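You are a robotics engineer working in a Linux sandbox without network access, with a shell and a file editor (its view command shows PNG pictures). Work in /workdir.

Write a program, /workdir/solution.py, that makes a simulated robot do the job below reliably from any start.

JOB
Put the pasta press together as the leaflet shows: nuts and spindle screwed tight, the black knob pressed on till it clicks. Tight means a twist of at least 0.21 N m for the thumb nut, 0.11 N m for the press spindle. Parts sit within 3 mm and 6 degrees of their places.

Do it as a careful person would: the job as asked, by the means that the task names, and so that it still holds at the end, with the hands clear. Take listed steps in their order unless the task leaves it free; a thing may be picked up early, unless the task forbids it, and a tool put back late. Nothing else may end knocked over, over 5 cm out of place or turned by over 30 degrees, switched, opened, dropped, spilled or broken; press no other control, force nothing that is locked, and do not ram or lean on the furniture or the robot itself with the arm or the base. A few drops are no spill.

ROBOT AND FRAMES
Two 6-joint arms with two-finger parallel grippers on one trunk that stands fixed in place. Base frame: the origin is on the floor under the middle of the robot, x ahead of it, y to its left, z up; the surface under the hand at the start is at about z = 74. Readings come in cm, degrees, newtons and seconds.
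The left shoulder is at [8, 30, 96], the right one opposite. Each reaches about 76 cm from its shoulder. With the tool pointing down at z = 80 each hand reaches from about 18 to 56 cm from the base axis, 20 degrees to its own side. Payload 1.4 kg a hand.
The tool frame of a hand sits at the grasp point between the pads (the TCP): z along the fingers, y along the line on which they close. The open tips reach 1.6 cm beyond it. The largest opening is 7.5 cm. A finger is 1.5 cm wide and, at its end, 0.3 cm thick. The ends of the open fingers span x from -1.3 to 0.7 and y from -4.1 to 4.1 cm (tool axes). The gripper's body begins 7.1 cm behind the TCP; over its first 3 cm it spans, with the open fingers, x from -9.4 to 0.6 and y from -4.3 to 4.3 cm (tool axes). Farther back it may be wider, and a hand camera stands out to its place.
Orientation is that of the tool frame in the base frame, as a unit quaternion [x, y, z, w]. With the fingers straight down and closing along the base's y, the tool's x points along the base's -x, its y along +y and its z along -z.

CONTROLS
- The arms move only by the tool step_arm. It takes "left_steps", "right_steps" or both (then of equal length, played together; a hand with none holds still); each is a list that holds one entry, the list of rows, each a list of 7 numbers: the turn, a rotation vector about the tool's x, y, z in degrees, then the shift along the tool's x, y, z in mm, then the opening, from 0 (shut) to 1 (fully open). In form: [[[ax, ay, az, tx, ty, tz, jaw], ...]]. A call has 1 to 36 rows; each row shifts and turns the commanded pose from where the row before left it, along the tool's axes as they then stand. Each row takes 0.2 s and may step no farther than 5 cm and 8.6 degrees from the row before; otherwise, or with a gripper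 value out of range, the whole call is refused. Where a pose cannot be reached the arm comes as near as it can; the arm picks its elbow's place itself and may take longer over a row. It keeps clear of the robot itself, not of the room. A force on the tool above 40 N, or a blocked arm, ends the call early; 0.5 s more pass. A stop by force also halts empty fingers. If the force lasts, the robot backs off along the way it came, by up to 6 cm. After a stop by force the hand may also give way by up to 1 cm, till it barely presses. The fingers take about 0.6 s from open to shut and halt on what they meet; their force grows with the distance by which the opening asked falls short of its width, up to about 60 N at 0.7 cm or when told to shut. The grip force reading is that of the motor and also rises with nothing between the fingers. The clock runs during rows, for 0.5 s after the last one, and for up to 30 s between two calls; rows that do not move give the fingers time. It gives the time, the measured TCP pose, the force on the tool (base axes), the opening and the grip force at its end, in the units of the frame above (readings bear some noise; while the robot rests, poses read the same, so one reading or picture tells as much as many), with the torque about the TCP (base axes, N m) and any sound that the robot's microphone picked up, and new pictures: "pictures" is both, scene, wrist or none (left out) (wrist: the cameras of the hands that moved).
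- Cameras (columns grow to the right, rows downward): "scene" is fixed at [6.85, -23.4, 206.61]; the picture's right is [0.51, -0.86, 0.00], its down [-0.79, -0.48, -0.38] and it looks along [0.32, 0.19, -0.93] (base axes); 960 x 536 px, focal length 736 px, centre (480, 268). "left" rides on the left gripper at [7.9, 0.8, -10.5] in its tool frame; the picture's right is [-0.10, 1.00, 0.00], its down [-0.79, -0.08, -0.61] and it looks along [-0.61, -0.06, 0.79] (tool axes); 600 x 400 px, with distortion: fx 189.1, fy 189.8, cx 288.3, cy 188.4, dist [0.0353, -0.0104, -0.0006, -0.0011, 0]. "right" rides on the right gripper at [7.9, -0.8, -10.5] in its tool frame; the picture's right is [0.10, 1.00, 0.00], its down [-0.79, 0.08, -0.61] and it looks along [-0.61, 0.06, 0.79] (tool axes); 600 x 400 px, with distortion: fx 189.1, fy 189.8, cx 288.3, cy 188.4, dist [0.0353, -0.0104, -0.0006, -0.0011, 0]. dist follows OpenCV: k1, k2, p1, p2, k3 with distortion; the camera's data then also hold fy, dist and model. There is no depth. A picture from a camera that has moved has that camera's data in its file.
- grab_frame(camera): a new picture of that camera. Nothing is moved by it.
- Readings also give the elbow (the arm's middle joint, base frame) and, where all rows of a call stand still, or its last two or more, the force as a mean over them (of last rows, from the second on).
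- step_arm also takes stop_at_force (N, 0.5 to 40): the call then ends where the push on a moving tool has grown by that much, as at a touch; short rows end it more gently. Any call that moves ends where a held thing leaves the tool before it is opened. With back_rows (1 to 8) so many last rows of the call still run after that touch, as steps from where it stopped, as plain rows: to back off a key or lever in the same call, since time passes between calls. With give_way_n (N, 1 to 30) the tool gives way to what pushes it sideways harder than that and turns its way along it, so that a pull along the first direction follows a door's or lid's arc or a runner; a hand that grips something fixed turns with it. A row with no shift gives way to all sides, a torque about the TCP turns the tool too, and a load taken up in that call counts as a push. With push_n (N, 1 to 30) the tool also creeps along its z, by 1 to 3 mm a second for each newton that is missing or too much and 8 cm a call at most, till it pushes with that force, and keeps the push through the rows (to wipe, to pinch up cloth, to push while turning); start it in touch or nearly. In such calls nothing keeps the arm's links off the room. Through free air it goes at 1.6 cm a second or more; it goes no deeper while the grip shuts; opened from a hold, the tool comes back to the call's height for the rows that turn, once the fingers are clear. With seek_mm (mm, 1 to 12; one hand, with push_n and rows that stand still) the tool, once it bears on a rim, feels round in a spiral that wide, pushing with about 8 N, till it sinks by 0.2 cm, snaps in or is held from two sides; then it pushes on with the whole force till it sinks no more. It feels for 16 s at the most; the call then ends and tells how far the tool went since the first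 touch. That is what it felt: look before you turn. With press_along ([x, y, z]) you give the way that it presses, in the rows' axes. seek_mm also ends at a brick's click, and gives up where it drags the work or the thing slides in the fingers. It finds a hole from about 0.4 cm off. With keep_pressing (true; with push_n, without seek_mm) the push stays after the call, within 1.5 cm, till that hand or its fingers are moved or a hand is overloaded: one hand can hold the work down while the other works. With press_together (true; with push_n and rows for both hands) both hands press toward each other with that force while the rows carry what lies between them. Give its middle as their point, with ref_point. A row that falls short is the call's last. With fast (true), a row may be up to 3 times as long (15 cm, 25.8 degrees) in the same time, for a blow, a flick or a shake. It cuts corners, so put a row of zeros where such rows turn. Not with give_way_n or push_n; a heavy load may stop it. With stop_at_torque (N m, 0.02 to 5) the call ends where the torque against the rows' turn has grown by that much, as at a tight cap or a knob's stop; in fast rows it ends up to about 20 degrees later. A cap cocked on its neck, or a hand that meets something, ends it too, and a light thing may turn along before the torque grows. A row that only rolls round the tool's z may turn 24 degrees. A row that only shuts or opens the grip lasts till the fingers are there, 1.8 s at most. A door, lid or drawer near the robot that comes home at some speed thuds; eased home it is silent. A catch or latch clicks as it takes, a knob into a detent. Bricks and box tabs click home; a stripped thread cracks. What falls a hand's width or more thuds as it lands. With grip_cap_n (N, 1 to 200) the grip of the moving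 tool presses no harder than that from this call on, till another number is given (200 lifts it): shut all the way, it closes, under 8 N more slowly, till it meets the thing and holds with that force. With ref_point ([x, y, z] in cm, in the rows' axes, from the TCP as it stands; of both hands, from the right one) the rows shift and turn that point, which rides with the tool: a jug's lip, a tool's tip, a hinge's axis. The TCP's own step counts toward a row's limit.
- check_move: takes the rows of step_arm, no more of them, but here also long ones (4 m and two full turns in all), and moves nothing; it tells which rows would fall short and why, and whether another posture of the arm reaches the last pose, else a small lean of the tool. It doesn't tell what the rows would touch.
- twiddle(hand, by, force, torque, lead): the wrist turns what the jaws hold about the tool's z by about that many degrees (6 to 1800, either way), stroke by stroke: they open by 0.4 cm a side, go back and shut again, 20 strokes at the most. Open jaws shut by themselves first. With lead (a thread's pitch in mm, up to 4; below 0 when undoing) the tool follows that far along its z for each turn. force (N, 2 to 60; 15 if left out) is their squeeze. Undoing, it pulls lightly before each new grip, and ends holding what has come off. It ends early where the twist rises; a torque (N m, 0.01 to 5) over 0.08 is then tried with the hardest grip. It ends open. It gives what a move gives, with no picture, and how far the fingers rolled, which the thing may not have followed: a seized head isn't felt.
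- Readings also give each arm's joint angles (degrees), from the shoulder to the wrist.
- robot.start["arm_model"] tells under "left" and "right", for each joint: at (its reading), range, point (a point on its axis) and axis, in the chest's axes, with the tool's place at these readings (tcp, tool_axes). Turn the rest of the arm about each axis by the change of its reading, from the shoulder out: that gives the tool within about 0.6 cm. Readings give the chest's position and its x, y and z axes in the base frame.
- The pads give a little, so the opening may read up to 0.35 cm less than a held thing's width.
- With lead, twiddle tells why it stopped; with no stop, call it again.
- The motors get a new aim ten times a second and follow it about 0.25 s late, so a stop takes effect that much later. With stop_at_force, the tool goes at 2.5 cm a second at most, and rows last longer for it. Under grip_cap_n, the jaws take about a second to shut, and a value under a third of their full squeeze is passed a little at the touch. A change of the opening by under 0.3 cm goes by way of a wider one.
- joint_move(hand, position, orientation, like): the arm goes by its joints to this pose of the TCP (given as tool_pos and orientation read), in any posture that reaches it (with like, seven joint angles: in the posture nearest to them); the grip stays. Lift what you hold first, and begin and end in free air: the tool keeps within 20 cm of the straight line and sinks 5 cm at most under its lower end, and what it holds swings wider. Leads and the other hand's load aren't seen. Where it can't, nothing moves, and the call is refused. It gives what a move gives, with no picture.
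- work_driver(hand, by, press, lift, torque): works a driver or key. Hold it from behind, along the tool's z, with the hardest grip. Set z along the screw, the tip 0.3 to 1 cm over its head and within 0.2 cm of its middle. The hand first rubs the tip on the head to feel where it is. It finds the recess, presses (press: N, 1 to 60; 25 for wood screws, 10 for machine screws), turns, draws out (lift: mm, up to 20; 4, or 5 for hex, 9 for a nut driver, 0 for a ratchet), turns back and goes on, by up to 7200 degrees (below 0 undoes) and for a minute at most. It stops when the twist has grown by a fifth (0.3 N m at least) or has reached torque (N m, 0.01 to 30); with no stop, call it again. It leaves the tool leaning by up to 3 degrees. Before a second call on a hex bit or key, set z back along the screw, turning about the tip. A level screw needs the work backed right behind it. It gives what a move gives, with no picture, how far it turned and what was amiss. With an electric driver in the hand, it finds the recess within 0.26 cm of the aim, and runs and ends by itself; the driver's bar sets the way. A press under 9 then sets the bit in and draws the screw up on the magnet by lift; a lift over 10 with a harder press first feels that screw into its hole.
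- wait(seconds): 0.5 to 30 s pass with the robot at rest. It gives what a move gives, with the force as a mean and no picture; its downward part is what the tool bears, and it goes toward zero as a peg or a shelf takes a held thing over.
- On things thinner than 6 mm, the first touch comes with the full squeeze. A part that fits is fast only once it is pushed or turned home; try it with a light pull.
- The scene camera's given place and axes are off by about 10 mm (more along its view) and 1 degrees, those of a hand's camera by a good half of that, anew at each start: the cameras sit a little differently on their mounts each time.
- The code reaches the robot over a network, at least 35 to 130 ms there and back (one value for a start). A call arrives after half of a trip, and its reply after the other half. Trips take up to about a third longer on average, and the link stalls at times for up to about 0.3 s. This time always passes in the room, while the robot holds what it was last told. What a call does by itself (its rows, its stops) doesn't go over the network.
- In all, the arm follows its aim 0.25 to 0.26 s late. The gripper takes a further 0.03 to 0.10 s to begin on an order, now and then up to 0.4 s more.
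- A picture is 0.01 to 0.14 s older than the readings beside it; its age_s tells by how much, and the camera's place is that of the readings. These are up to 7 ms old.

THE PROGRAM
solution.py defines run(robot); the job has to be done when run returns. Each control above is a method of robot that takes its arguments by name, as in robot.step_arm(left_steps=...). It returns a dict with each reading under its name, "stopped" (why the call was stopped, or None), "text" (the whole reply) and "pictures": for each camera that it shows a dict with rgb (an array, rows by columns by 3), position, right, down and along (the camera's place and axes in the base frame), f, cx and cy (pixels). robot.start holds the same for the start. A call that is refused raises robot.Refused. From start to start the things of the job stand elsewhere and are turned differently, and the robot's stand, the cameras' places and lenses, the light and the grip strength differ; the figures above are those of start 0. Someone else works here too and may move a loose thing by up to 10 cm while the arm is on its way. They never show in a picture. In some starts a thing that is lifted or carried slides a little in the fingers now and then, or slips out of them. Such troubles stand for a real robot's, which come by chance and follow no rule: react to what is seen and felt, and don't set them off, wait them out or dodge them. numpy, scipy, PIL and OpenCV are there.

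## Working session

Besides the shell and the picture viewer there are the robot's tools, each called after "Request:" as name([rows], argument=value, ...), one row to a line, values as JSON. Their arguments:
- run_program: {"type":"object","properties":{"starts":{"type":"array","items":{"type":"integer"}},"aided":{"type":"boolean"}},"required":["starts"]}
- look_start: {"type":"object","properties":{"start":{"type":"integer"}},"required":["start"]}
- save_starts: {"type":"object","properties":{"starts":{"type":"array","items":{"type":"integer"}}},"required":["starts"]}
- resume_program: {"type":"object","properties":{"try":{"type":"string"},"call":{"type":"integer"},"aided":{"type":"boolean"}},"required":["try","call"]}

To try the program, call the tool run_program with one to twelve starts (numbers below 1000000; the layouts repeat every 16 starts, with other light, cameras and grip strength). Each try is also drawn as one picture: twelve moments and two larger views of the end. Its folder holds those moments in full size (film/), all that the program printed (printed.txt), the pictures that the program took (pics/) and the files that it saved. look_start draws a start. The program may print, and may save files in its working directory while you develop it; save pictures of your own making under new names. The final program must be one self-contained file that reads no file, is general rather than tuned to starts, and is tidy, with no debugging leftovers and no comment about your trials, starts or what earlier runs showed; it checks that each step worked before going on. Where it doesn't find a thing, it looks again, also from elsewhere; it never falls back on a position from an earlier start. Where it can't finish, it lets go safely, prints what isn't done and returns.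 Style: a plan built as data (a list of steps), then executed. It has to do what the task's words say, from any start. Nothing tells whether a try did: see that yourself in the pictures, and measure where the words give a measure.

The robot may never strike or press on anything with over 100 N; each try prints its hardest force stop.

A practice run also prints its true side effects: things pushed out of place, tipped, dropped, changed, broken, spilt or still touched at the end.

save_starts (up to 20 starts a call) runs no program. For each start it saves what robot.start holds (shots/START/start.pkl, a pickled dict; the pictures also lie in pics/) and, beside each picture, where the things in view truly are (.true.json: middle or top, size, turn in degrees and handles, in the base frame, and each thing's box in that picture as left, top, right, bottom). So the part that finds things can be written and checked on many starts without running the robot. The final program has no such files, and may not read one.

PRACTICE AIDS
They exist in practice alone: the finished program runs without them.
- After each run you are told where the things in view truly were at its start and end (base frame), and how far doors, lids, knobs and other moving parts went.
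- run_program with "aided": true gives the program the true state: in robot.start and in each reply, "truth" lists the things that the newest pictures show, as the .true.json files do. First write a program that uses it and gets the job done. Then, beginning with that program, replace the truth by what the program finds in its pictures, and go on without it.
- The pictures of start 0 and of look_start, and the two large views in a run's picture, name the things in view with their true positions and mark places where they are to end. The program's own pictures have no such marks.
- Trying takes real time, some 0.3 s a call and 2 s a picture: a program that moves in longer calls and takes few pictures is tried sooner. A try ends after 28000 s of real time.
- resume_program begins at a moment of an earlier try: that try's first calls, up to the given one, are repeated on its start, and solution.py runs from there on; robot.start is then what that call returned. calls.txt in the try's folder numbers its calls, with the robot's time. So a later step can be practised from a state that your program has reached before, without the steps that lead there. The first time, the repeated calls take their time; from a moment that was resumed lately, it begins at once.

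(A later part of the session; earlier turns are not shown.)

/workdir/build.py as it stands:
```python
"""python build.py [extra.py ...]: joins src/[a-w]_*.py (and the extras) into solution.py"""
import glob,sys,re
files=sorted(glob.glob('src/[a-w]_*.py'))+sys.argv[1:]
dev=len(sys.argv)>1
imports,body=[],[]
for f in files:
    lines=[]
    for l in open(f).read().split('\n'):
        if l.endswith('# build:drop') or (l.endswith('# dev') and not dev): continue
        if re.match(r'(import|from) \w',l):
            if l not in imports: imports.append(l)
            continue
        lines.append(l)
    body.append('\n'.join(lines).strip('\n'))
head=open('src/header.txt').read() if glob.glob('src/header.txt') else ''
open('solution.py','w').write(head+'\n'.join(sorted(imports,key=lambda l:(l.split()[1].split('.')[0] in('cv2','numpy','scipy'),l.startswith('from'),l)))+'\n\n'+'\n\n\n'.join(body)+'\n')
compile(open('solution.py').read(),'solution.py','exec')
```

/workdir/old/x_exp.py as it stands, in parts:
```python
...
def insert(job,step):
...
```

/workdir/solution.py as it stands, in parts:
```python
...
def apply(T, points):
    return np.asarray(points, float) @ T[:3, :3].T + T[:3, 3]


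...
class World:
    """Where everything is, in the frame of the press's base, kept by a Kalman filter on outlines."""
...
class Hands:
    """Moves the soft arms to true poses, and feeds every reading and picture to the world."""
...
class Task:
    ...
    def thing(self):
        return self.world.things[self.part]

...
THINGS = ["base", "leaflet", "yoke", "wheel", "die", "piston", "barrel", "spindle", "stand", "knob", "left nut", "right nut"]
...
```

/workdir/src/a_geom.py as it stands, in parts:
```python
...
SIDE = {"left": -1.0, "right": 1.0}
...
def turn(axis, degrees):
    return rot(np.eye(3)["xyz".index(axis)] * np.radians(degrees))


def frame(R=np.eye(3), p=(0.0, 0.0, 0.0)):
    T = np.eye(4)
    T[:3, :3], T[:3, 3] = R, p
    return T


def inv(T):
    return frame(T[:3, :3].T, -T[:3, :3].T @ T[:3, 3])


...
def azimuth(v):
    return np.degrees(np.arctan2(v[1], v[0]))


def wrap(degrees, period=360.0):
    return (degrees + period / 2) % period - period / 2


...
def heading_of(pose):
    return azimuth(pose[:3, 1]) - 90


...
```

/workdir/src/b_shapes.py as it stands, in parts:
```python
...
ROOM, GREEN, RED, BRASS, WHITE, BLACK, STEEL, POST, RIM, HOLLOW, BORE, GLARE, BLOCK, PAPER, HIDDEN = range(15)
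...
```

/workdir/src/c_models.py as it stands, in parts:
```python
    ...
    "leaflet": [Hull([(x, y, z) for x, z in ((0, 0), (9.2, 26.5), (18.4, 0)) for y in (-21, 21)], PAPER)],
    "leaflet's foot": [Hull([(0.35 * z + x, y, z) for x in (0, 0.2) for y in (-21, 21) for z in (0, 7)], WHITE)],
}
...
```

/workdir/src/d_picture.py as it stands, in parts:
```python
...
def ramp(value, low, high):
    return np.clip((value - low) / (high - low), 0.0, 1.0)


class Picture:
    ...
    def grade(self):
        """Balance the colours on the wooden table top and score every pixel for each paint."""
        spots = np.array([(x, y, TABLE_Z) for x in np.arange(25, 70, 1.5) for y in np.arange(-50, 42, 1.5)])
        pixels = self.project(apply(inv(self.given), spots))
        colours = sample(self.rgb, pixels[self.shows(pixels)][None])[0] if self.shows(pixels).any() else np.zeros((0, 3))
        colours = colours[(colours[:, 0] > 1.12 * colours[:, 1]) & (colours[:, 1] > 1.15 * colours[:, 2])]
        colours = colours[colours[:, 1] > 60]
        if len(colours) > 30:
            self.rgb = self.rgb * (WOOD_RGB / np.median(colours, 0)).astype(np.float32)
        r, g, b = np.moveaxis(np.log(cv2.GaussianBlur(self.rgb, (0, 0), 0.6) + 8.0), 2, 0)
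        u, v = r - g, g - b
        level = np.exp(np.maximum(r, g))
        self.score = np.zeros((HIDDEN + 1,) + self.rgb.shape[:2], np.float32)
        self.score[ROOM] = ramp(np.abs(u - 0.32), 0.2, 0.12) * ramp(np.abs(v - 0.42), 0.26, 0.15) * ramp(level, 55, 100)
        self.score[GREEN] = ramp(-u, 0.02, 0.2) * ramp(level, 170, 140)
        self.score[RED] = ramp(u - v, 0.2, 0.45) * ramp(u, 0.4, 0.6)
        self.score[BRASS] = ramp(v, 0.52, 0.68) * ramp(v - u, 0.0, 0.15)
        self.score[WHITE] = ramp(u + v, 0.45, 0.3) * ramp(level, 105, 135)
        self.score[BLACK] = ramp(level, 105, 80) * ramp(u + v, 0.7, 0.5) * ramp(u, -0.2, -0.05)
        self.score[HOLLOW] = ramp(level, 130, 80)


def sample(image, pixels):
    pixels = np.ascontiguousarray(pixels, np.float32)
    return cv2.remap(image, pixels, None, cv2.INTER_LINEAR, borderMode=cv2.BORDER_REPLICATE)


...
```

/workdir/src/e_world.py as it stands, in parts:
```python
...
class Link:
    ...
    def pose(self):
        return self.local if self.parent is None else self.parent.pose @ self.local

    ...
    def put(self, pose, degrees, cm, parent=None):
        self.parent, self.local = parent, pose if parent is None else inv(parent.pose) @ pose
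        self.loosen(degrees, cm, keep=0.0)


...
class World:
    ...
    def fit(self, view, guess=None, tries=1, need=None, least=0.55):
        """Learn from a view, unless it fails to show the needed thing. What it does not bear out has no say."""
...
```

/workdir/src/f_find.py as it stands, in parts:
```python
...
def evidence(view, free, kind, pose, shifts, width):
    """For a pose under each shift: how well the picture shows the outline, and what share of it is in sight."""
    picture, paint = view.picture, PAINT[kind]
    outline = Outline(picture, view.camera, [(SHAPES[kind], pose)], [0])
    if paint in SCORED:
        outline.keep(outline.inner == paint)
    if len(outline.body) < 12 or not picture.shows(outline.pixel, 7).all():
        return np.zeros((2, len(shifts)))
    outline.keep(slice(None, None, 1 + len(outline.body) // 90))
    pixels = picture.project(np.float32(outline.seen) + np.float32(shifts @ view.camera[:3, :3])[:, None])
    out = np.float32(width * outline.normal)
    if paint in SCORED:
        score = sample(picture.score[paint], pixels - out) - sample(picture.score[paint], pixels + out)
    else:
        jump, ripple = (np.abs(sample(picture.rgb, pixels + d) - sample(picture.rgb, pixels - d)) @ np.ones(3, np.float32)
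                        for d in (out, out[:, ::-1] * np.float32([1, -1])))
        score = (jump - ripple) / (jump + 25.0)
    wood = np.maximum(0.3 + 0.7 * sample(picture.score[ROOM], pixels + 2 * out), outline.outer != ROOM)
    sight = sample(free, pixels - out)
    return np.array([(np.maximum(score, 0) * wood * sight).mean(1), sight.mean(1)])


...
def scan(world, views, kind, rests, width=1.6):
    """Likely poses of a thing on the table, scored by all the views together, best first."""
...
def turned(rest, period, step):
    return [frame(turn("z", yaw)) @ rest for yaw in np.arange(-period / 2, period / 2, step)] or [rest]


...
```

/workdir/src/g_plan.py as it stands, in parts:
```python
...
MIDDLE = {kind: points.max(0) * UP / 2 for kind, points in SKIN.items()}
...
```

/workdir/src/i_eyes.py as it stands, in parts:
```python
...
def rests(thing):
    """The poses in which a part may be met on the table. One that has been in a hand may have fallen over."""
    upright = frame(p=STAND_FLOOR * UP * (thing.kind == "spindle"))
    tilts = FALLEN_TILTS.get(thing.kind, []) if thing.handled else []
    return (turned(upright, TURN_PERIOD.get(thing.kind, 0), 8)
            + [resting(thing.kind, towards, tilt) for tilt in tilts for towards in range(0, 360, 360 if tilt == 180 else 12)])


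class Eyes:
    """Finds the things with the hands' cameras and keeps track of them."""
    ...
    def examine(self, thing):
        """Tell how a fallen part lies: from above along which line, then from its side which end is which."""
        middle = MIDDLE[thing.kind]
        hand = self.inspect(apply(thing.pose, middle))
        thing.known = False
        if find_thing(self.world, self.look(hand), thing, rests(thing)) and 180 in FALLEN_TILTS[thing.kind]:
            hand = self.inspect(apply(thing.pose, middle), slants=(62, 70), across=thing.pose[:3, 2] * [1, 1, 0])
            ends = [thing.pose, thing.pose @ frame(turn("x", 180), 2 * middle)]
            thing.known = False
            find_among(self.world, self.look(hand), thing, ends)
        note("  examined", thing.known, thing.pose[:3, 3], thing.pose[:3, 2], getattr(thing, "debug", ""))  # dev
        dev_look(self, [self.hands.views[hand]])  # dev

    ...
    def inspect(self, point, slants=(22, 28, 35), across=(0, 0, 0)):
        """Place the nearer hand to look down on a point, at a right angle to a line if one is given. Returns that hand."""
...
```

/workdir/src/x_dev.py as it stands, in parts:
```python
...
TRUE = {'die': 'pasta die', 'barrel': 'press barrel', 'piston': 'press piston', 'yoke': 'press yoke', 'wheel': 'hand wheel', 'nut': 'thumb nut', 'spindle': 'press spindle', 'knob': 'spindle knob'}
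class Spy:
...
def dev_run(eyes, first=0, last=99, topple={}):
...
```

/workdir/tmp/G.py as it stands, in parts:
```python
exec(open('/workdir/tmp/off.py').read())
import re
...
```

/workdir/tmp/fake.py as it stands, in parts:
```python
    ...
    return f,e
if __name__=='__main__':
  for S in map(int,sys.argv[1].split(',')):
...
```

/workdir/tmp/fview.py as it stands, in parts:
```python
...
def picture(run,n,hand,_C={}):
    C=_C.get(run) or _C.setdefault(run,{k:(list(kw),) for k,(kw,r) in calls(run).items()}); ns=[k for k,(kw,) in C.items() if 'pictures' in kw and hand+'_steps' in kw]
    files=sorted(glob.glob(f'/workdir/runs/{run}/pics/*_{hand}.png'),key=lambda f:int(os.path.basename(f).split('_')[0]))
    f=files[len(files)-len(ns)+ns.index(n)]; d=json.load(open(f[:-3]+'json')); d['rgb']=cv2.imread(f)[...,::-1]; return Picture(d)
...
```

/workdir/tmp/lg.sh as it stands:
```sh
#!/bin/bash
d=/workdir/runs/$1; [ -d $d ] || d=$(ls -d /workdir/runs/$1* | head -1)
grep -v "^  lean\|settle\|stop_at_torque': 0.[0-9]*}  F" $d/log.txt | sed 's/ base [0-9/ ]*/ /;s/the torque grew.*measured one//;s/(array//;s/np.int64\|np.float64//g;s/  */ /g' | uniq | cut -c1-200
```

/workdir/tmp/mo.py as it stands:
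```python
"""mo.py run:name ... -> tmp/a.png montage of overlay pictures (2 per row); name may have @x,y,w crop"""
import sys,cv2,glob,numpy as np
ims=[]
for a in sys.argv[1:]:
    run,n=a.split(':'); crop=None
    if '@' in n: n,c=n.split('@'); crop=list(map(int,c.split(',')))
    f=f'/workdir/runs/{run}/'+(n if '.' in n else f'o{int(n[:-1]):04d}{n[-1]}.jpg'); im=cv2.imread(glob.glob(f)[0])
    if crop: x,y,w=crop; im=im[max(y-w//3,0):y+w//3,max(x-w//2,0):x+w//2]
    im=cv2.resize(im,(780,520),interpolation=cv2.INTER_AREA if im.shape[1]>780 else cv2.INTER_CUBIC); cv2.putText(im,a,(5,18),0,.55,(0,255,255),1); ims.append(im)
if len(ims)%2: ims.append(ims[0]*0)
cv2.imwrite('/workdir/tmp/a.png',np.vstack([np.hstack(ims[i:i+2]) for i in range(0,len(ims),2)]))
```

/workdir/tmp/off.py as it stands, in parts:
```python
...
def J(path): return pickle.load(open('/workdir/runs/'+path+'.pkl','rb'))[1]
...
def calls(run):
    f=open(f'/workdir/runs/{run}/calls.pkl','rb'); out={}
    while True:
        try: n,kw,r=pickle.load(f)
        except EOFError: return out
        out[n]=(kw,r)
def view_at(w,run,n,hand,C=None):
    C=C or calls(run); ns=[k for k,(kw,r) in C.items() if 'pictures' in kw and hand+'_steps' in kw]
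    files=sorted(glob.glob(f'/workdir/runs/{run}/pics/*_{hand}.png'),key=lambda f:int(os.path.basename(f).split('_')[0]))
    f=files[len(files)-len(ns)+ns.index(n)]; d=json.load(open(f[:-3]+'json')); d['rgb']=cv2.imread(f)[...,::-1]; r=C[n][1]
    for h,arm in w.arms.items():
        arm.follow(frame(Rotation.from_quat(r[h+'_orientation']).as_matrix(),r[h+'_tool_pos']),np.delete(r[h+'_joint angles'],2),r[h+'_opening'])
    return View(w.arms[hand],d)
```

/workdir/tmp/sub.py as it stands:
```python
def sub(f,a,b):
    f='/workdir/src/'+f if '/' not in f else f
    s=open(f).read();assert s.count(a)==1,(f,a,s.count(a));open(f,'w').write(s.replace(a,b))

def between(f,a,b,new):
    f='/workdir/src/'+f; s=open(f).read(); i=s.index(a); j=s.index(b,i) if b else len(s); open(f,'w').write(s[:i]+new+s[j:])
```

View /workdir/tmp/a.png

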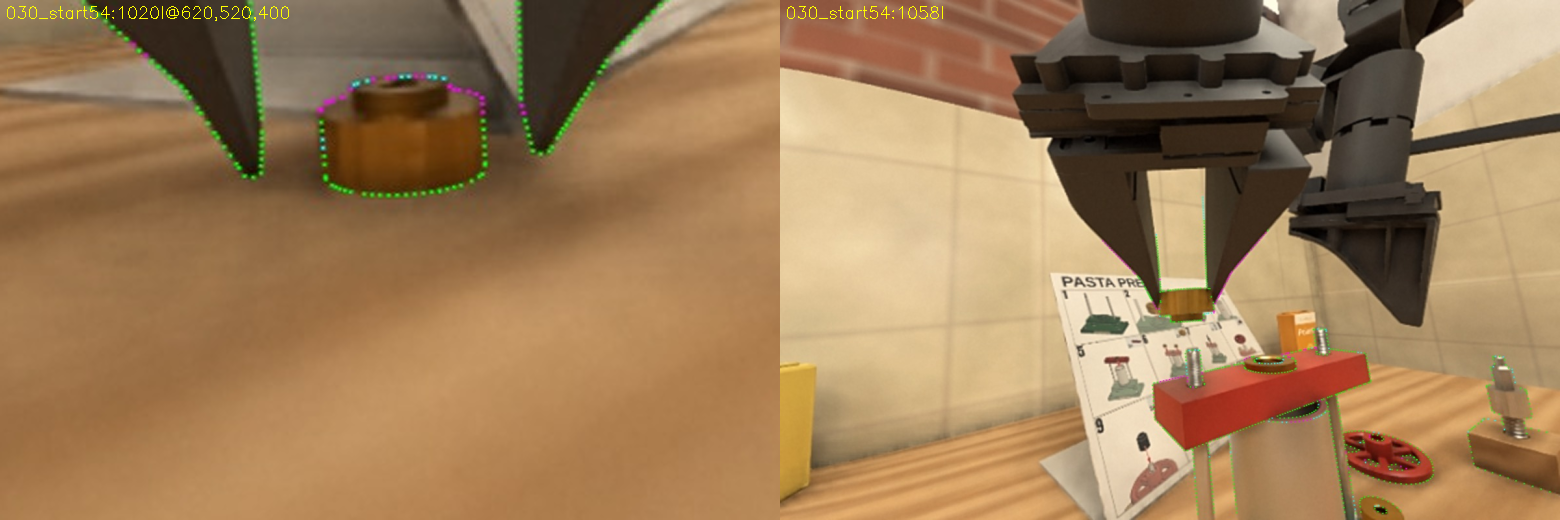

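```bash
cd /workdir; cat > tmp/ed.py <<'E'
import sys; sys.path.insert(0,'tmp')
from sub import sub, between
sub('i_eyes.py','''        hand = self.inspect(apply(thing.pose, middle))
''','''        hand = self.inspect(apply(thing.pose, middle), slants=(25, 40, 55))
''')
E
python tmp/ed.py; cat > src/x_run.py <<'E'
def run(robot):
    dev_run(Eyes(Hands(Spy(robot), World(THINGS))), topple={2: 65, 3: 100, 5: 80, 7: 110, 11: 65, 14: 80})
E
python build.py src/x_dev.py src/x_run.py; sed -i "s/print(f\"Trouble in the step '{words}': {trouble}.\")/pass/" solution.py
```

```text
(no output)
```

Request:
run_program(starts=[1,2,3,12], aided=true)

```text
start 1: the program ran to its end; ended at 491 s after 148 calls; force stops 0; side effects: none; picture: runs/031_start1/film.png
truly, at the start (base frame, cm): pasta die middle [34.7, -0.3, 75.0], turned -82.0 degrees; press barrel middle [39.7, 27.7, 78.2], turned -124.0 degrees; press piston middle [48.6, 21.4, 76.1], turned -98.0 degrees; press yoke middle [35.7, -13.5, 75.1], turned -71.0 degrees; hand wheel middle [43.4, -27.5, 75.1], turned -89.0 degrees; thumb nut middle [41.1, 8.5, 74.8], turned -125.0 degrees; thumb nut middle [51.6, -19.6, 74.8], turned -77.0 degrees; spindle knob middle [47.6, 7.3, 75.0], turned -81.0 degrees
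truly, at the end (base frame, cm): pasta die middle [49.9, -5.0, 80.0], turned -37.0 degrees; press barrel middle [35.2, 24.7, 76.8], turned 35.0 degrees; press piston middle [48.6, 21.4, 76.1], turned -98.0 degrees; press yoke middle [35.7, -13.5, 75.1], turned -71.0 degrees; hand wheel middle [43.4, -27.5, 75.1], turned -89.0 degrees; thumb nut middle [41.1, 8.5, 74.8], turned -125.0 degrees; thumb nut middle [51.6, -19.6, 74.8], turned -77.0 degrees; press spindle middle [48.5, -38.0, 80.3], turned -90.0 degrees; spindle knob middle [47.6, 7.3, 75.0], turned -81.0 degrees
FAILED stand the barrel over the die

start 2: the program ran to its end; ended at 561 s after 167 calls; force stops 0; side effects: none; picture: runs/031_start2/film.png
truly, at the start (base frame, cm): pasta die middle [33.2, 1.4, 75.0], turned -78.0 degrees; press barrel middle [39.7, 27.3, 78.2], turned -90.0 degrees; press piston middle [47.0, 21.2, 76.1], turned -108.0 degrees; press yoke middle [40.5, -18.4, 75.1], turned -72.0 degrees; hand wheel middle [63.5, -19.1, 75.1], turned -102.0 degrees; thumb nut middle [61.3, 6.2, 74.8], turned -121.0 degrees; thumb nut middle [50.5, -23.2, 74.8], turned -83.0 degrees; spindle knob middle [43.3, 10.2, 75.0], turned -113.0 degrees
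truly, at the end (base frame, cm): pasta die middle [49.9, -5.0, 80.0], turned -32.0 degrees; press barrel middle [32.3, 23.5, 76.8], turned -73.0 degrees; press piston middle [47.0, 21.2, 76.1], turned -108.0 degrees; press yoke middle [40.5, -18.4, 75.1], turned -72.0 degrees; hand wheel middle [63.5, -19.1, 75.1], turned -102.0 degrees; thumb nut middle [61.3, 6.2, 74.8], turned -121.0 degrees; thumb nut middle [50.5, -23.2, 74.8], turned -83.0 degrees; press spindle middle [48.5, -38.0, 80.3], turned -90.0 degrees; spindle knob middle [43.3, 10.2, 75.0], turned -113.0 degrees
FAILED stand the barrel over the die

start 3: the program crashed; ended at 1039 s after 416 calls; force stops 0; side effects: pp nut1 is still touched; picture: runs/031_start3/film.png
truly, at the start (base frame, cm): pasta die middle [44.1, 11.9, 75.0], turned -81.0 degrees; press barrel middle [62.6, 23.3, 78.2], turned -127.0 degrees; press piston middle [35.8, 13.3, 76.1], turned -86.0 degrees; press yoke middle [41.7, -23.8, 75.1], turned -119.0 degrees; hand wheel middle [53.6, -27.6, 75.1], turned -81.0 degrees; thumb nut middle [58.2, 10.8, 74.8], turned -76.0 degrees; thumb nut middle [50.3, -18.9, 74.8], turned -97.0 degrees; press spindle middle [48.5, -38.0, 80.3], turned -90.0 degrees; spindle knob middle [45.4, 19.6, 75.0], turned -88.0 degrees; leaflet middle [75.6, -14.9, 87.3], turned -100.0 degrees
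truly, at the end (base frame, cm): press barrel middle [50.0, -5.0, 83.9], turned -63.0 degrees; press yoke middle [50.0, -5.1, 89.3], turned -90.0 degrees; hand wheel middle [53.6, -27.6, 75.1], turned -81.0 degrees; thumb nut middle [50.0, 0.2, 90.8], turned -176.0 degrees; thumb nut middle [50.2, -19.0, 77.5], turned -97.0 degrees; press spindle middle [48.5, -38.0, 80.3], turned -90.0 degrees; spindle knob middle [45.4, 19.6, 75.0], turned -88.0 degrees; leaflet middle [75.6, -14.9, 87.3], turned -100.0 degrees
Traceback (most recent call last):
  File "solution.py", line 1980, in run
    dev_run(Eyes(Hands(Spy(robot), World(THINGS))), topple={2: 65, 3: 100, 5: 80, 7: 110, 11: 65, 14: 80})
    ~~~~~~~^^^^^^^^^^^^^^^^^^^^^^^^^^^^^^^^^^^^^^^^^^^^^^^^^^^^^^^^^^^^^^^^^^^^^^^^^^^^^^^^^^^^^^^^^^^^^^^
  File "solution.py", line 1949, in dev_run
    with suppress(Trouble): dev_topple(eyes, index, topple[index], int(eyes.hands.reply['time_s']))
                            ~~~~~~~~~~^^^^^^^^^^^^^^^^^^^^^^^^^^^^^^^^^^^^^^^^^^^^^^^^^^^^^^^^^^^^^
  File "solution.py", line 1974, in dev_topple
    eyes.hands.travel(task.hand, shifted(place, 3 * UP)); task.glide(place); eyes.hands.gripped[task.hand] = 0
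                                 ~~~~~~~^^^^^^^^^^^^^^^
  File "solution.py", line 47, in shifted
    return frame(T[:3, :3], T[:3, 3] + by)
                 ~^^^^^^^^
TypeError: 'NoneType' object is not subscriptable

start 12: the program ran to its end; ended at 590 s after 174 calls; force stops 0; side effects: none; picture: runs/031_start12/film.png
truly, at the start (base frame, cm): pasta die middle [48.4, 9.1, 75.0], turned -66.0 degrees; press barrel middle [64.7, 15.6, 78.2], turned -129.0 degrees; press piston middle [42.7, 18.5, 76.1], turned -99.0 degrees; press yoke middle [43.6, -23.4, 75.1], turned -73.0 degrees; hand wheel middle [57.8, -28.4, 75.1], turned -98.0 degrees; thumb nut middle [56.1, 9.1, 74.8], turned -87.0 degrees; thumb nut middle [55.4, -18.7, 74.8], turned -74.0 degrees; press spindle middle [48.5, -38.0, 80.3], turned -90.0 degrees; spindle knob middle [57.5, 14.9, 75.0], turned -64.0 degrees
truly, at the end (base frame, cm): pasta die middle [49.9, -5.0, 80.0], turned -44.0 degrees; press barrel middle [31.9, 29.2, 76.8], turned 153.0 degrees; press piston middle [42.7, 18.5, 76.1], turned -99.0 degrees; press yoke middle [43.6, -23.4, 75.1], turned -73.0 degrees; hand wheel middle [57.8, -28.4, 75.1], turned -98.0 degrees; thumb nut middle [56.1, 9.1, 74.8], turned -87.0 degrees; thumb nut middle [55.4, -18.7, 74.8], turned -74.0 degrees; press spindle middle [48.5, -38.0, 80.3], turned -90.0 degrees; spindle knob middle [57.5, 14.9, 75.0], turned -64.0 degrees
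FAILED stand the barrel over the die
```

```bash
cd /workdir; for s in 1 2 12 3; do echo "--- $s"; tmp/lg.sh 031_start$s | sed -n '/== topple barrel/,$p' | grep -E "==|TROUBLE|find|examined|grip|topple|SLID" | cut -c1-150 | head -$([ $s = 3 ] && echo 40 || echo 11); done; python tmp/mo.py 031_start1:film/*11*.png 2>/dev/null || ls runs/031_start1/film
```

```text
--- 1
== topple barrel
 grip 3.39 left 55 -55.0 0.0 True [-0.82 -0. -0.57] [-0.82 0. -0.57]
 topple at 0 127.35 [-15.48 29.04 0. ]
== 2 stand the barrel over the die
 find barrel True [-17.13 33.21 2.79] [ 0.56 -0.83 0. ] (0.33, [0.33, 0.33], ((23), (25)))
 examined False [-1.86 37.08 2.79] [-0.1 -0.99 0. ] (0.33, [0.33, 0.33], ((23), (25)))
TROUBLE the barrel is nowhere in sight
 find barrel True [ 22.11 -41.39 2.79] [0.08 1. 0. ] (0.32, [0.32, 0.31], ((24), (31)))
TROUBLE the right hand has no place to look from
TROUBLE no hand has room to take the barrel
 find barrel True [25.65 45.96 2.79] [-0.07 -1. 0. ] (0.32, [0.32, 0.32], ((21), (38)))
--- 2
== topple barrel
 grip 3.38 left 55 50.0 0.0 True [-0.82 0. -0.57] [-0.82 0. -0.57]
 topple at 0 17.36 [-16.92 28.88 0. ]
== 2 stand the barrel over the die
 find barrel True [ 26.52 -14.34 2.79] [-0.08 1. -0. ] (0.3, [0.3, 0.29], ((12), (14)))
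TROUBLE the right hand has no place to look from
TROUBLE no hand has room to take the barrel
 find barrel False [26.09 -8.57 2.79] [ 0.1 -0.99 0. ] (0.3, [0.3, 0.29], ((12), (14)))
 find barrel True [-21.73 27.22 2.79] [ 0.97 0.24 -0. ] (0.34, [0.33, 0.3], ((15), (15)))
 examined False [-2.01 35.56 2.79] [-0.1 -0.99 0. ] (0.34, [0.33, 0.3], ((15), (15)))
TROUBLE the barrel is nowhere in sight
--- 12
== topple barrel
 grip 3.02 left 55 -14.99 0.0 True [-0.82 0. -0.57] [-0.82 0. -0.57]
 topple at 0 -117.95 [-18.18 32.82 0. ]
== 2 stand the barrel over the die
 find barrel True [-16.18 37.99 2.79] [-0.46 -0.89 0. ] (0.32, [0.32, 0.31], ((92), (100)))
 examined False [-12.08 18.56 2.79] [0.5 0.87 0. ] (0.32, [0.32, 0.31], ((92), (100)))
TROUBLE the barrel is nowhere in sight
 find barrel True [ 14.43 -12.15 2.79] [-0.04 -1. 0. ] (0.34, [0.33, 0.32], ((46), (53)))
 examined False [ -2.06 -15.72 2.79] [1. 0. 0.] (0.34, [0.33, 0.32], ((46), (53)))
TROUBLE the barrel is nowhere in sight
 find barrel True [ 14.49 -13.04 2.79] [-0.04 -1. 0. ] (0.32, [0.31, 0.31], ((43), (65)))
--- 3
== topple barrel
 grip 3.01 left 55 -4.97 0.0 True [-0.82 -0. -0.57] [-0.82 0. -0.57]
 topple at 0 -135.7 [-14.12 33.93 0. ]
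== 2 stand the barrel over the die
 find barrel True [-5.55 29.72 2.79] [-0.69 -0.72 0. ] (0.41, [0.38, 0.34], ((82), (83)))
 examined True [-11.38 23.66 2.79] [0.69 0.73 0. ] (0.33, [0.32, 0.2], ((167), (170)))
 grip 3.94 left 70 46.57 0.0 True [ 0.33 -0.26 -0.91] [-0.94 0. -0.34]
== topple piston
 grip 3.74 left 40 -29.91 0.0 True [-0.64 0. -0.77] [-0.64 0. -0.77]
 topple at 5 85.78 [-14.91 18.79 0. ]
== 3 put the piston in the barrel
 find piston True [-14.68 17.72 2.7 ] [ 0.08 0.91 -0.41] (0.77, [0.38, 0.35], ((43), (50)))
 examined True [-14.58 17.74 2.7 ] [ 0.05 0.91 -0.41] (0.4, [0.2, 0.2], ((90), (118)))
 grip 25.73 left 75 86.84 0.0 True [ 0.63 -0. -0.78] [-0.97 0. -0.26]
== 4 slide the yoke over the posts
 grip 4.68 right 40 61.43 90.0 True [-0.64 0. -0.77] [-0.64 0. -0.77]
== topple left nut
 grip 2.58 left 30 -20.0 -33.81 True [-0.5 -0. -0.87] [-0.5 0. -0.87]
 topple at 3 100.89 [ 7.67 16.19 0. ]
== 5 set the left nut on its post
 find nut True [ 5.11 15.45 1.48] [-0.1 1. 0. ] (0.72, [0.13, 0.1], ((15), (16)))
 examined True [ 4.91 15.44 1.45] [-0.01 1. -0. ] (0.42, [0.15], ((46), (58)))
 grip 4.01 left 60 -269.22 -23.79 True [ 0.5 -0. -0.86] [-0.87 0. -0.5 ]
== 6 run the left nut down
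== topple right nut
 grip 2.45 right 30 5.01 24.36 True [-0.5 -0. -0.87] [-0.5 0. -0.87]
 topple at 11 145.02 [ -0.33 -14.19 0. ]
```

```bash
cd /workdir; tmp/lg.sh 031_start1 | sed -n '/== 2 /,$p' | head -9 | cut -c1-140; tmp/lg.sh 031_start2 | sed -n '/== 2 /,$p' | head -4 | cut -c1-140;  tmp/lg.sh 031_start12 | sed -n '/== 2 /,$p' | head -7 | cut -c1-140; tmp/lg.sh 031_start3 | sed -n '/== 2 /,$p' | head -7 | cut -c1-140
```

```text
== 2 stand the barrel over the die
 #66 look barrel [-12.24 26.15 3.33] [-32.6 41.1] 0/0 0/0 true [-14.8 29.7 -0.1] 90 35.0
 #69 look barrel [-12.24 26.15 3.33] [-32.6 41.1] 0/0 0/0 true [-14.8 29.7 -0.1] 90 35.0
 #72 look barrel [-12.24 26.15 3.33] [-32.6 41.1] 0/0 0/0 true [-14.8 29.7 -0.1] 90 35.0
 find barrel True [-17.13 33.21 2.79] [ 0.56 -0.83 0. ] (0.33, [0.33, 0.33], ((23), (25)))
 #75 look barrel [-17.18 33.17 2.79] [ 32.3 -47.3] 0/0 true [-14.8 29.7 -0.1] 90 35.0
 examined False [-1.86 37.08 2.79] [-0.1 -0.99 0. ] (0.33, [0.33, 0.33], ((23), (25)))
 #75 look barrel [-1.86 37.08 2.79] [ -6. -57.] 0/0 true [-14.8 29.7 -0.1] 90 35.0
TROUBLE the barrel is nowhere in sight
== 2 stand the barrel over the die
 #73 look barrel [-21. 27.57 3.12] [49.9 15.7] 0/0 0/0 true [-17.7 28.5 -1.1] 90 -73.0
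 #76 look barrel [-21. 27.57 3.12] [49.9 15.7] 0/0 0/0 true [-17.7 28.5 -1.1] 90 -73.0
 #79 look barrel [-21. 27.57 3.12] [49.9 15.7] 0/0 0/0 true [-17.7 28.5 -1.1] 90 -73.0
== 2 stand the barrel over the die
 #62 look barrel [-16.28 36.62 2.77] [-24.5 -46.2] 0/0 0/0 true [-18.1 34.2 -0.5] 90 153.0
 #65 look barrel [-16.28 36.62 2.77] [-24.5 -46.2] 0/0 0/0 true [-18.1 34.2 -0.5] 90 153.0
 #68 look barrel [-16.28 36.62 2.77] [-24.5 -46.2] 0/0 0/0 true [-18.1 34.2 -0.5] 90 153.0
 find barrel True [-16.18 37.99 2.79] [-0.46 -0.89 0. ] (0.32, [0.32, 0.31], ((92), (100)))
 #71 look barrel [-16.15 37.98 2.79] [-26.5 -50.8] 0/0 true [-18.1 34.2 -0.5] 90 153.0
 examined False [-12.08 18.56 2.79] [0.5 0.87 0. ] (0.32, [0.32, 0.31], ((92), (100)))
== 2 stand the barrel over the die
 #66 look barrel [-9.99 36.55 3.69] [-38.7 -36. ] 0/0 0/0 true [-8.5 26.7 -0.5] 90 -44.0
 #69 look barrel [-9.99 36.55 3.69] [-38.7 -36. ] 0/0 0/0 true [-8.5 26.7 -0.5] 90 -44.0
 #72 look barrel [-9.99 36.55 3.69] [-38.7 -36. ] 0/0 0/0 true [-8.5 26.7 -0.5] 90 -44.0
 find barrel True [-5.55 29.72 2.79] [-0.69 -0.72 0. ] (0.41, [0.38, 0.34], ((82), (83)))
 #75 look barrel [-5.54 29.72 2.79] [-39.5 -41.5] 0/0 true [-8.5 26.7 -0.5] 90 -44.0
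 examined True [-11.38 23.66 2.79] [0.69 0.73 0. ] (0.33, [0.32, 0.2], ((167), (170)))
```

```bash
cd /workdir; python tmp/mo.py 031_start1:66l 031_start1:75l 031_start2:73l 031_start12:71l
```

```text
(no output)
```

View /workdir/tmp/a.png

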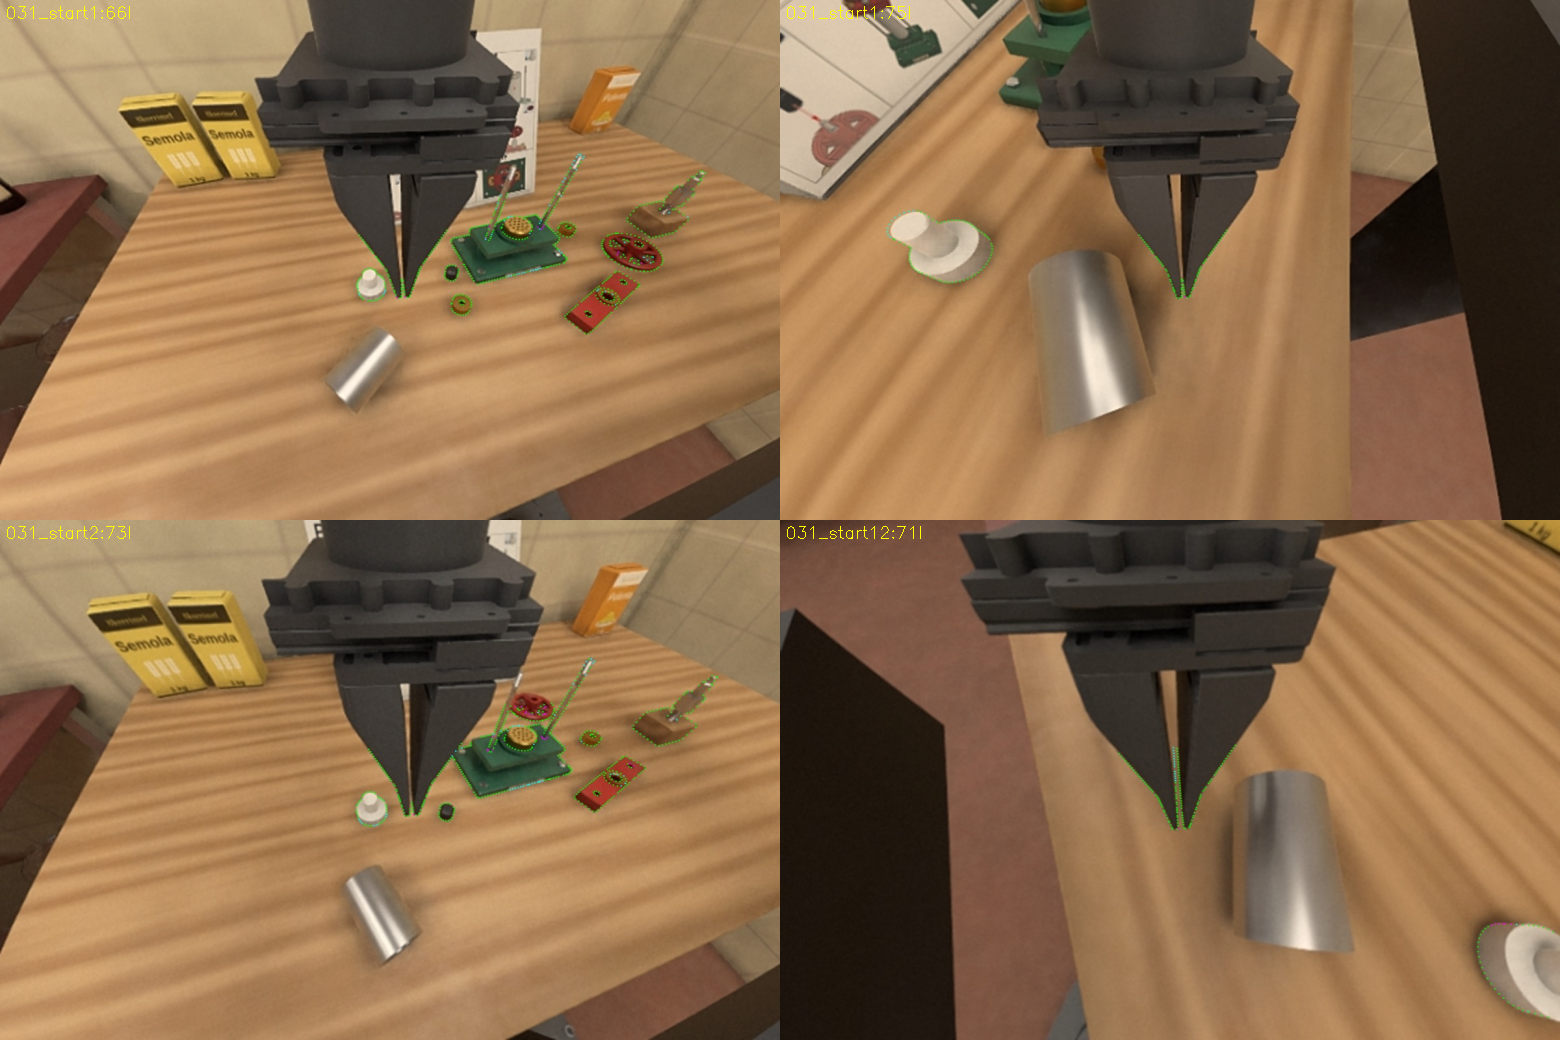

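```bash
cd /workdir; cat > tmp/ed.py <<'E'
import sys; sys.path.insert(0,'tmp')
from sub import sub, between
sub('d_picture.py','''        self.score[HOLLOW] = ramp(level, 130, 80)
''','''        self.score[HOLLOW] = ramp(level, 130, 80)
        self.grey = (ramp(u + v, 0.68, 0.48) * ramp(level, 45, 70)).astype(np.float32)
''')
sub('f_find.py','''        score = (jump - ripple) / (jump + 25.0)
''','''        within = pixels + np.float32(0.3 * (outline.pixel.mean(0) - outline.pixel))
        greyer = sample(picture.grey, within) * sample(picture.score[ROOM], pixels + out)
        score = np.maximum(jump - ripple, 0) / (jump + 25.0) + 0.4 * greyer
''')
E
python tmp/ed.py; python build.py src/x_dev.py src/x_run.py
cat > tmp/ly.py <<'E'
exec(open('/workdir/tmp/off.py').read())
def test(run,state,name,ns,handled=True):
    e=J(f'{run}/{state}'); w=e.world; C=calls(run); t=w.things[name]; t.put(t.pose,0,0); t.known=False; t.handled=handled
    if not handled:
        for k in THINGS[THINGS.index(name):]: w.things[k].known=False
    if ns is None: ns=[k for k,(kw,r) in C.items() if 'pictures' in kw][:3]
    views=[]
    for n in ns:
        for h in SIDE:
            if h+'_steps' in C[n][0]: v=view_at(w,run,n,h,C); w.fit(v); views.append(v)
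    t0=time.time(); F=scan(w,views,t.kind,rests(t)); T=[x for n in ns for x in C[n][1]['truth'] if x['name']==TRUE[t.kind]][0]
    tr=np.subtract(T['centre'][:2],(50,0 if int(run.split('start')[1])%16==13 else -5))
    print(run,name,ns,round(time.time()-t0),'s',*['%.2f/%.1f/%d'%(s,np.linalg.norm(apply(p,MIDDLE[t.kind])[:2]-tr),azimuth(p[:3,2])) for s,p in F[:4]],flush=True)
if __name__=='__main__':
  if sys.argv[1]=='a':
    for r,a,b in [(1,(66,69,72),(75,)),(2,(73,76,79),()),(12,(62,65,68),(71,)),(3,(66,69,72),(75,))]:
        test(f'031_start{r}','s2','barrel',a)
        if b: test(f'031_start{r}','s2','barrel',b)
  else:
    for r in (48,49,50,51,52,53,54,55,57,60,61,63):
        for k in ('barrel','spindle'): test(f'029_start{r}','s1',k,None,False)
E
export OMP_NUM_THREADS=1; (python tmp/ly.py a > tmp/f1.txt 2>&1 & python tmp/ly.py b > tmp/f2.txt 2>&1; wait); cat tmp/f1.txt; sort -k2,2 -s tmp/f2.txt
```

```text
031_start1 barrel (66, 69, 72) 19 s 0.60/0.2/119 0.57/0.1/-59 0.49/30.4/96 0.44/0.3/144
031_start1 barrel (75,) 4 s 0.48/0.1/119 0.40/0.0/-48 0.24/2.0/-144
031_start2 barrel (73, 76, 79) 18 s 0.53/36.5/-84 0.52/0.3/12 0.52/0.2/-167 0.45/60.2/-84
031_start12 barrel (62, 65, 68) 17 s 0.57/0.2/-120 0.55/0.2/59 0.52/70.5/-96 0.43/34.1/96
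031_start12 barrel (71,) 2 s 0.49/0.3/-120 0.48/0.5/59 0.00/14.9/59
031_start3 barrel (66, 69, 72) 17 s 0.67/0.1/-131 0.59/0.1/48 0.51/56.7/-84 0.44/34.1/-96
031_start3 barrel (75,) 2 s 0.56/0.1/48 0.55/0.2/-131 0.27/3.3/132
029_start48 barrel [3, 6, 9] 1 s 0.69/0.2/0 0.29/9.5/0 0.27/70.5/0 0.27/26.3/0
029_start49 barrel [3, 6, 9] 1 s 0.57/0.1/0 0.35/37.4/0 0.34/31.8/0 0.28/10.4/0
029_start50 barrel [3, 6, 9] 1 s 0.56/0.1/0 0.35/59.1/0 0.33/38.8/0 0.31/56.8/0
029_start51 barrel [3, 6, 9] 1 s 0.56/0.2/0 0.27/25.9/0 0.26/29.5/0 0.24/33.5/0
029_start52 barrel [3, 6, 9] 1 s 0.62/0.0/0 0.31/42.4/0 0.27/70.6/0 0.26/29.1/0
029_start53 barrel [3, 6, 9] 1 s 0.61/0.1/0 0.31/12.0/0 0.29/7.5/0 0.28/66.7/0
029_start54 barrel [3, 6, 9] 1 s 0.61/0.0/0 0.28/53.4/0 0.26/56.0/0 0.26/3.9/0
029_start55 barrel [3, 6, 9] 1 s 0.60/0.1/0 0.36/44.6/0 0.35/26.1/0 0.29/18.8/0
029_start57 barrel [3, 6, 9] 1 s 0.59/0.2/0 0.35/32.6/0 0.28/20.9/0 0.28/60.6/0
029_start60 barrel [3, 6, 9] 1 s 0.56/0.0/0 0.32/22.4/0 0.29/57.7/0 0.28/55.2/0
029_start61 barrel [3, 6, 9] 1 s 0.64/0.1/0 0.30/39.0/0 0.29/35.8/0 0.26/65.4/0
029_start63 barrel [3, 6, 9] 1 s 0.62/0.2/0 0.30/18.8/0 0.28/67.2/0 0.28/23.5/0
029_start48 spindle [3, 6, 9] 1 s 0.53/0.0/0 0.27/34.9/0 0.23/43.2/0 0.22/55.8/0
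029_start49 spindle [3, 6, 9] 1 s 0.52/0.0/0 0.32/34.0/0 0.29/59.0/0 0.29/39.1/0
029_start50 spindle [3, 6, 9] 1 s 0.54/0.2/0 0.36/33.6/0 0.27/47.6/0 0.25/40.2/0
029_start51 spindle [3, 6, 9] 1 s 0.55/0.2/0 0.32/34.2/0 0.31/56.9/0 0.25/48.6/0
029_start52 spindle [3, 6, 9] 1 s 0.52/0.1/0 0.27/35.1/0 0.24/57.7/0 0.24/57.0/0
029_start53 spindle [3, 6, 9] 1 s 0.53/0.1/0 0.34/33.8/0 0.26/57.1/0 0.23/42.1/0
029_start54 spindle [3, 6, 9] 1 s 0.53/0.2/0 0.26/54.8/0 0.26/44.4/0 0.24/50.5/0
029_start55 spindle [3, 6, 9] 1 s 0.53/0.2/0 0.27/55.4/0 0.26/48.1/0 0.25/47.8/0
029_start57 spindle [3, 6, 9] 1 s 0.53/0.1/0 0.24/54.3/0 0.23/42.2/0 0.22/20.7/0
029_start60 spindle [3, 6, 9] 1 s 0.54/0.2/0 0.31/58.5/0 0.30/33.9/0 0.24/40.1/0
029_start61 spindle [3, 6, 9] 2 s 0.54/0.1/0 0.27/47.5/0 0.26/42.1/0 0.26/39.4/0
029_start63 spindle [3, 6, 9] 1 s 0.53/0.1/0 0.31/42.7/0 0.31/34.1/0 0.26/40.8/0
```

```bash
cd /workdir; cat > tmp/ed.py <<'E'
import sys; sys.path.insert(0,'tmp')
from sub import sub, between
sub('f_find.py','''sample(picture.grey, within) * sample(picture.score[ROOM], pixels + out)''','''sample(picture.grey, within) * sample(free, within) * sample(picture.score[ROOM], pixels + out)''')
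E
python tmp/ed.py; python build.py src/x_dev.py src/x_run.py
export OMP_NUM_THREADS=1; (python tmp/ly.py a > tmp/f1.txt 2>&1 & python tmp/ly.py b > tmp/f2.txt 2>&1; wait); cat tmp/f1.txt; sort -k2,2 -s tmp/f2.txt | cut -d' ' -f2,8,9 | tr '\n' ';'; python - <<'E'
exec(open('/workdir/tmp/off.py').read())
for r in (1,2,3,12): t=J(f'031_start{r}/s2').world.things['leaflet']; print(t.known,t.pose[:3,3],heading_of(t.pose))
E
```

```text
031_start1 barrel (66, 69, 72) 20 s 0.60/0.2/119 0.57/0.1/-59 0.44/0.3/144 0.38/0.6/-36
031_start1 barrel (75,) 4 s 0.48/0.1/119 0.40/0.0/-48 0.24/2.0/-144
031_start2 barrel (73, 76, 79) 21 s 0.52/0.3/12 0.52/0.2/-167 0.45/60.2/-84 0.44/60.2/96
031_start12 barrel (62, 65, 68) 18 s 0.57/0.2/-120 0.55/0.2/59 0.33/59.0/-96 0.32/43.4/84
031_start12 barrel (71,) 3 s 0.49/0.3/-120 0.48/0.5/59 0.32/0.6/84
031_start3 barrel (66, 69, 72) 17 s 0.67/0.1/-131 0.59/0.1/48 0.34/29.7/-96 0.31/67.5/84
031_start3 barrel (75,) 2 s 0.56/0.1/48 0.55/0.2/-131 0.29/0.5/24
barrel 0.69/0.2/0 0.27/70.5/0;barrel 0.57/0.1/0 0.26/67.7/0;barrel 0.56/0.1/0 0.35/59.1/0;barrel 0.56/0.2/0 0.27/62.3/0;barrel 0.62/0.0/0 0.27/70.6/0;barrel 0.61/0.1/0 0.28/66.7/0;barrel 0.60/0.0/0 0.28/53.4/0;barrel 0.60/0.1/0 0.29/63.6/0;barrel 0.59/0.2/0 0.28/60.6/0;barrel 0.56/0.0/0 0.29/57.7/0;barrel 0.64/0.1/0 0.26/65.4/0;barrel 0.62/0.2/0 0.28/67.2/0;spindle 0.53/0.0/0 0.22/44.4/0;spindle 0.52/0.0/0 0.28/46.5/0;spindle 0.54/0.2/0 0.27/47.6/0;spindle 0.55/0.2/0 0.30/56.9/0;spindle 0.52/0.1/0 0.24/50.4/0;spindle 0.53/0.1/0 0.21/49.7/0;spindle 0.53/0.2/0 0.27/57.6/0;spindle 0.53/0.2/0 0.26/48.1/0;spindle 0.53/0.1/0 0.24/54.3/0;spindle 0.54/0.2/0 0.28/58.9/0;spindle 0.54/0.1/0 0.28/49.6/0;spindle 0.53/0.1/0 0.27/44.7/0;True [14.8   3.98  0.  ] 3.0
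False [24.7  -0.51  0.  ] 0.0
True [16.4  -8.44 -0.  ] -9.0
True [25.78 -6.73  0.  ] -6.0
```

```bash
cd /workdir; cat > tmp/lf.py <<'E'
exec(open('/workdir/tmp/off.py').read())
runs=[f'031_start{r}' for r in (1,2,3,12)]+[f'029_start{r}' for r in (48,49,50,51,52,53,54,55,57,60,61,63)]+[f'028_start{r}' for r in (40,42,43,46)]
for run in runs[int(sys.argv[1])::2]:
    e=J(f'{run}/s1'); w=e.world; C=calls(run); was=w.things['leaflet'].known
    for k in THINGS[1:]: w.things[k].known=False
    views=[]
    for n in [k for k,(kw,r) in C.items() if 'pictures' in kw][:3]:
        for h in SIDE: v=view_at(w,run,n,h,C); w.fit(v); views.append(v)
    T=[x for n in C for x in C[n][1].get('truth',[]) if x['name']=='leaflet'][0]
    tr=frame(turn('z',T['yaw']+90),np.r_[np.subtract(T['centre'][:2],(50,0 if int(run.split('start')[1])%16==13 else -5)),0])
    out=[]
    for V in (views[:4],views):
        F=scan(w,V,"leaflet's foot",turned(np.eye(4),60,3),2.0)
        out+=['%.2f %s %d'%(s,(inv(tr)@p)[:2,3].round(1),wrap(heading_of(p)-heading_of(tr))) for s,p in F[:1]]
    print(run,was,tr[:2,3],*out,sep=' | ',flush=True)
E
export OMP_NUM_THREADS=1; (python tmp/lf.py 0 > tmp/f1.txt 2>&1 & python tmp/lf.py 1 > tmp/f2.txt 2>&1; wait); cat tmp/f1.txt tmp/f2.txt
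```

```text
031_start1 | True | [23.9  4.5] | 0.52 [-9.1 -0. ] -1 | 0.50 [-9.1 -0. ] -1
031_start3 | True | [25.6 -9.9] | 0.44 [-9.3 -0.2] 1 | 0.47 [-9.2 -0.1] 1
029_start48 | True | [24.7 10.3] | 0.49 [-9.3  0. ] -1 | 0.49 [-9.2  0.2] -1
029_start50 | False | [34.2  4.1] | 0.28 [-9.2 -3.9] -1 | 0.36 [-9.1  4.4] -1
029_start52 | True | [25.4 14. ] | 0.49 [-9.2  0.3] -1 | 0.50 [-9.2  0.3] -1
029_start54 | True | [30.6 -9.5] | 0.42 [-9.3  0.3] -1 | 0.45 [-9.3  0.2] -1
029_start57 | True | [22.9 -4.1] | 0.47 [-9.2 -0.1] 1 | 0.46 [-9.2 -0. ] 1
029_start61 | True | [31.4 -9.8] | 0.50 [-9.1  0.4] -1 | 0.50 [-9.2  0.2] -1
028_start40 | True | [26.7 -8.7] | 0.46 [-9.1 -0.3] 1 | 0.48 [-9.1 -0.3] 1
028_start43 | True | [ 37.1 -12. ] | 0.44 [-9.3 -0.5] 3 | 0.48 [-9.  -0.1] 0
031_start2 | False | [34.2  4.1] | 0.26 [-9.2 -5.6] -1 | 0.35 [-9.2  5.2] -1
031_start12 | True | [35.1 -7.8] | 0.41 [-9.4 -0.2] 1 | 0.46 [-9.4 -0.2] 1
029_start49 | True | [23.9  4.5] | 0.54 [-9.2  0.1] -1 | 0.51 [-9.2  0.1] -1
029_start51 | True | [25.6 -9.9] | 0.49 [-9.3 -0.1] 1 | 0.49 [-9.3 -0.1] 1
029_start53 | True | [26.9 -5.2] | 0.47 [-9.1 -0.2] 1 | 0.47 [-9.1 -0.2] 1
029_start55 | True | [26.  10.7] | 0.45 [-9.5  0.4] -2 | 0.47 [-9.2  0.1] 1
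029_start60 | True | [35.1 -7.8] | 0.45 [-9.3 -0.2] 1 | 0.47 [-9.1 -0.3] 1
029_start63 | True | [28.6 -9.9] | 0.40 [-9.3  0.2] 1 | 0.43 [-9.2 -0. ] 1
028_start42 | True | [26.9  2.2] | 0.53 [-9.2 -0.1] 1 | 0.51 [-9.2 -0.1] 1
028_start46 | False | [ 36.5 -12. ] | 0.33 [-9.2 -1.4] 1 | 0.46 [-9.1  0.5] -2
```

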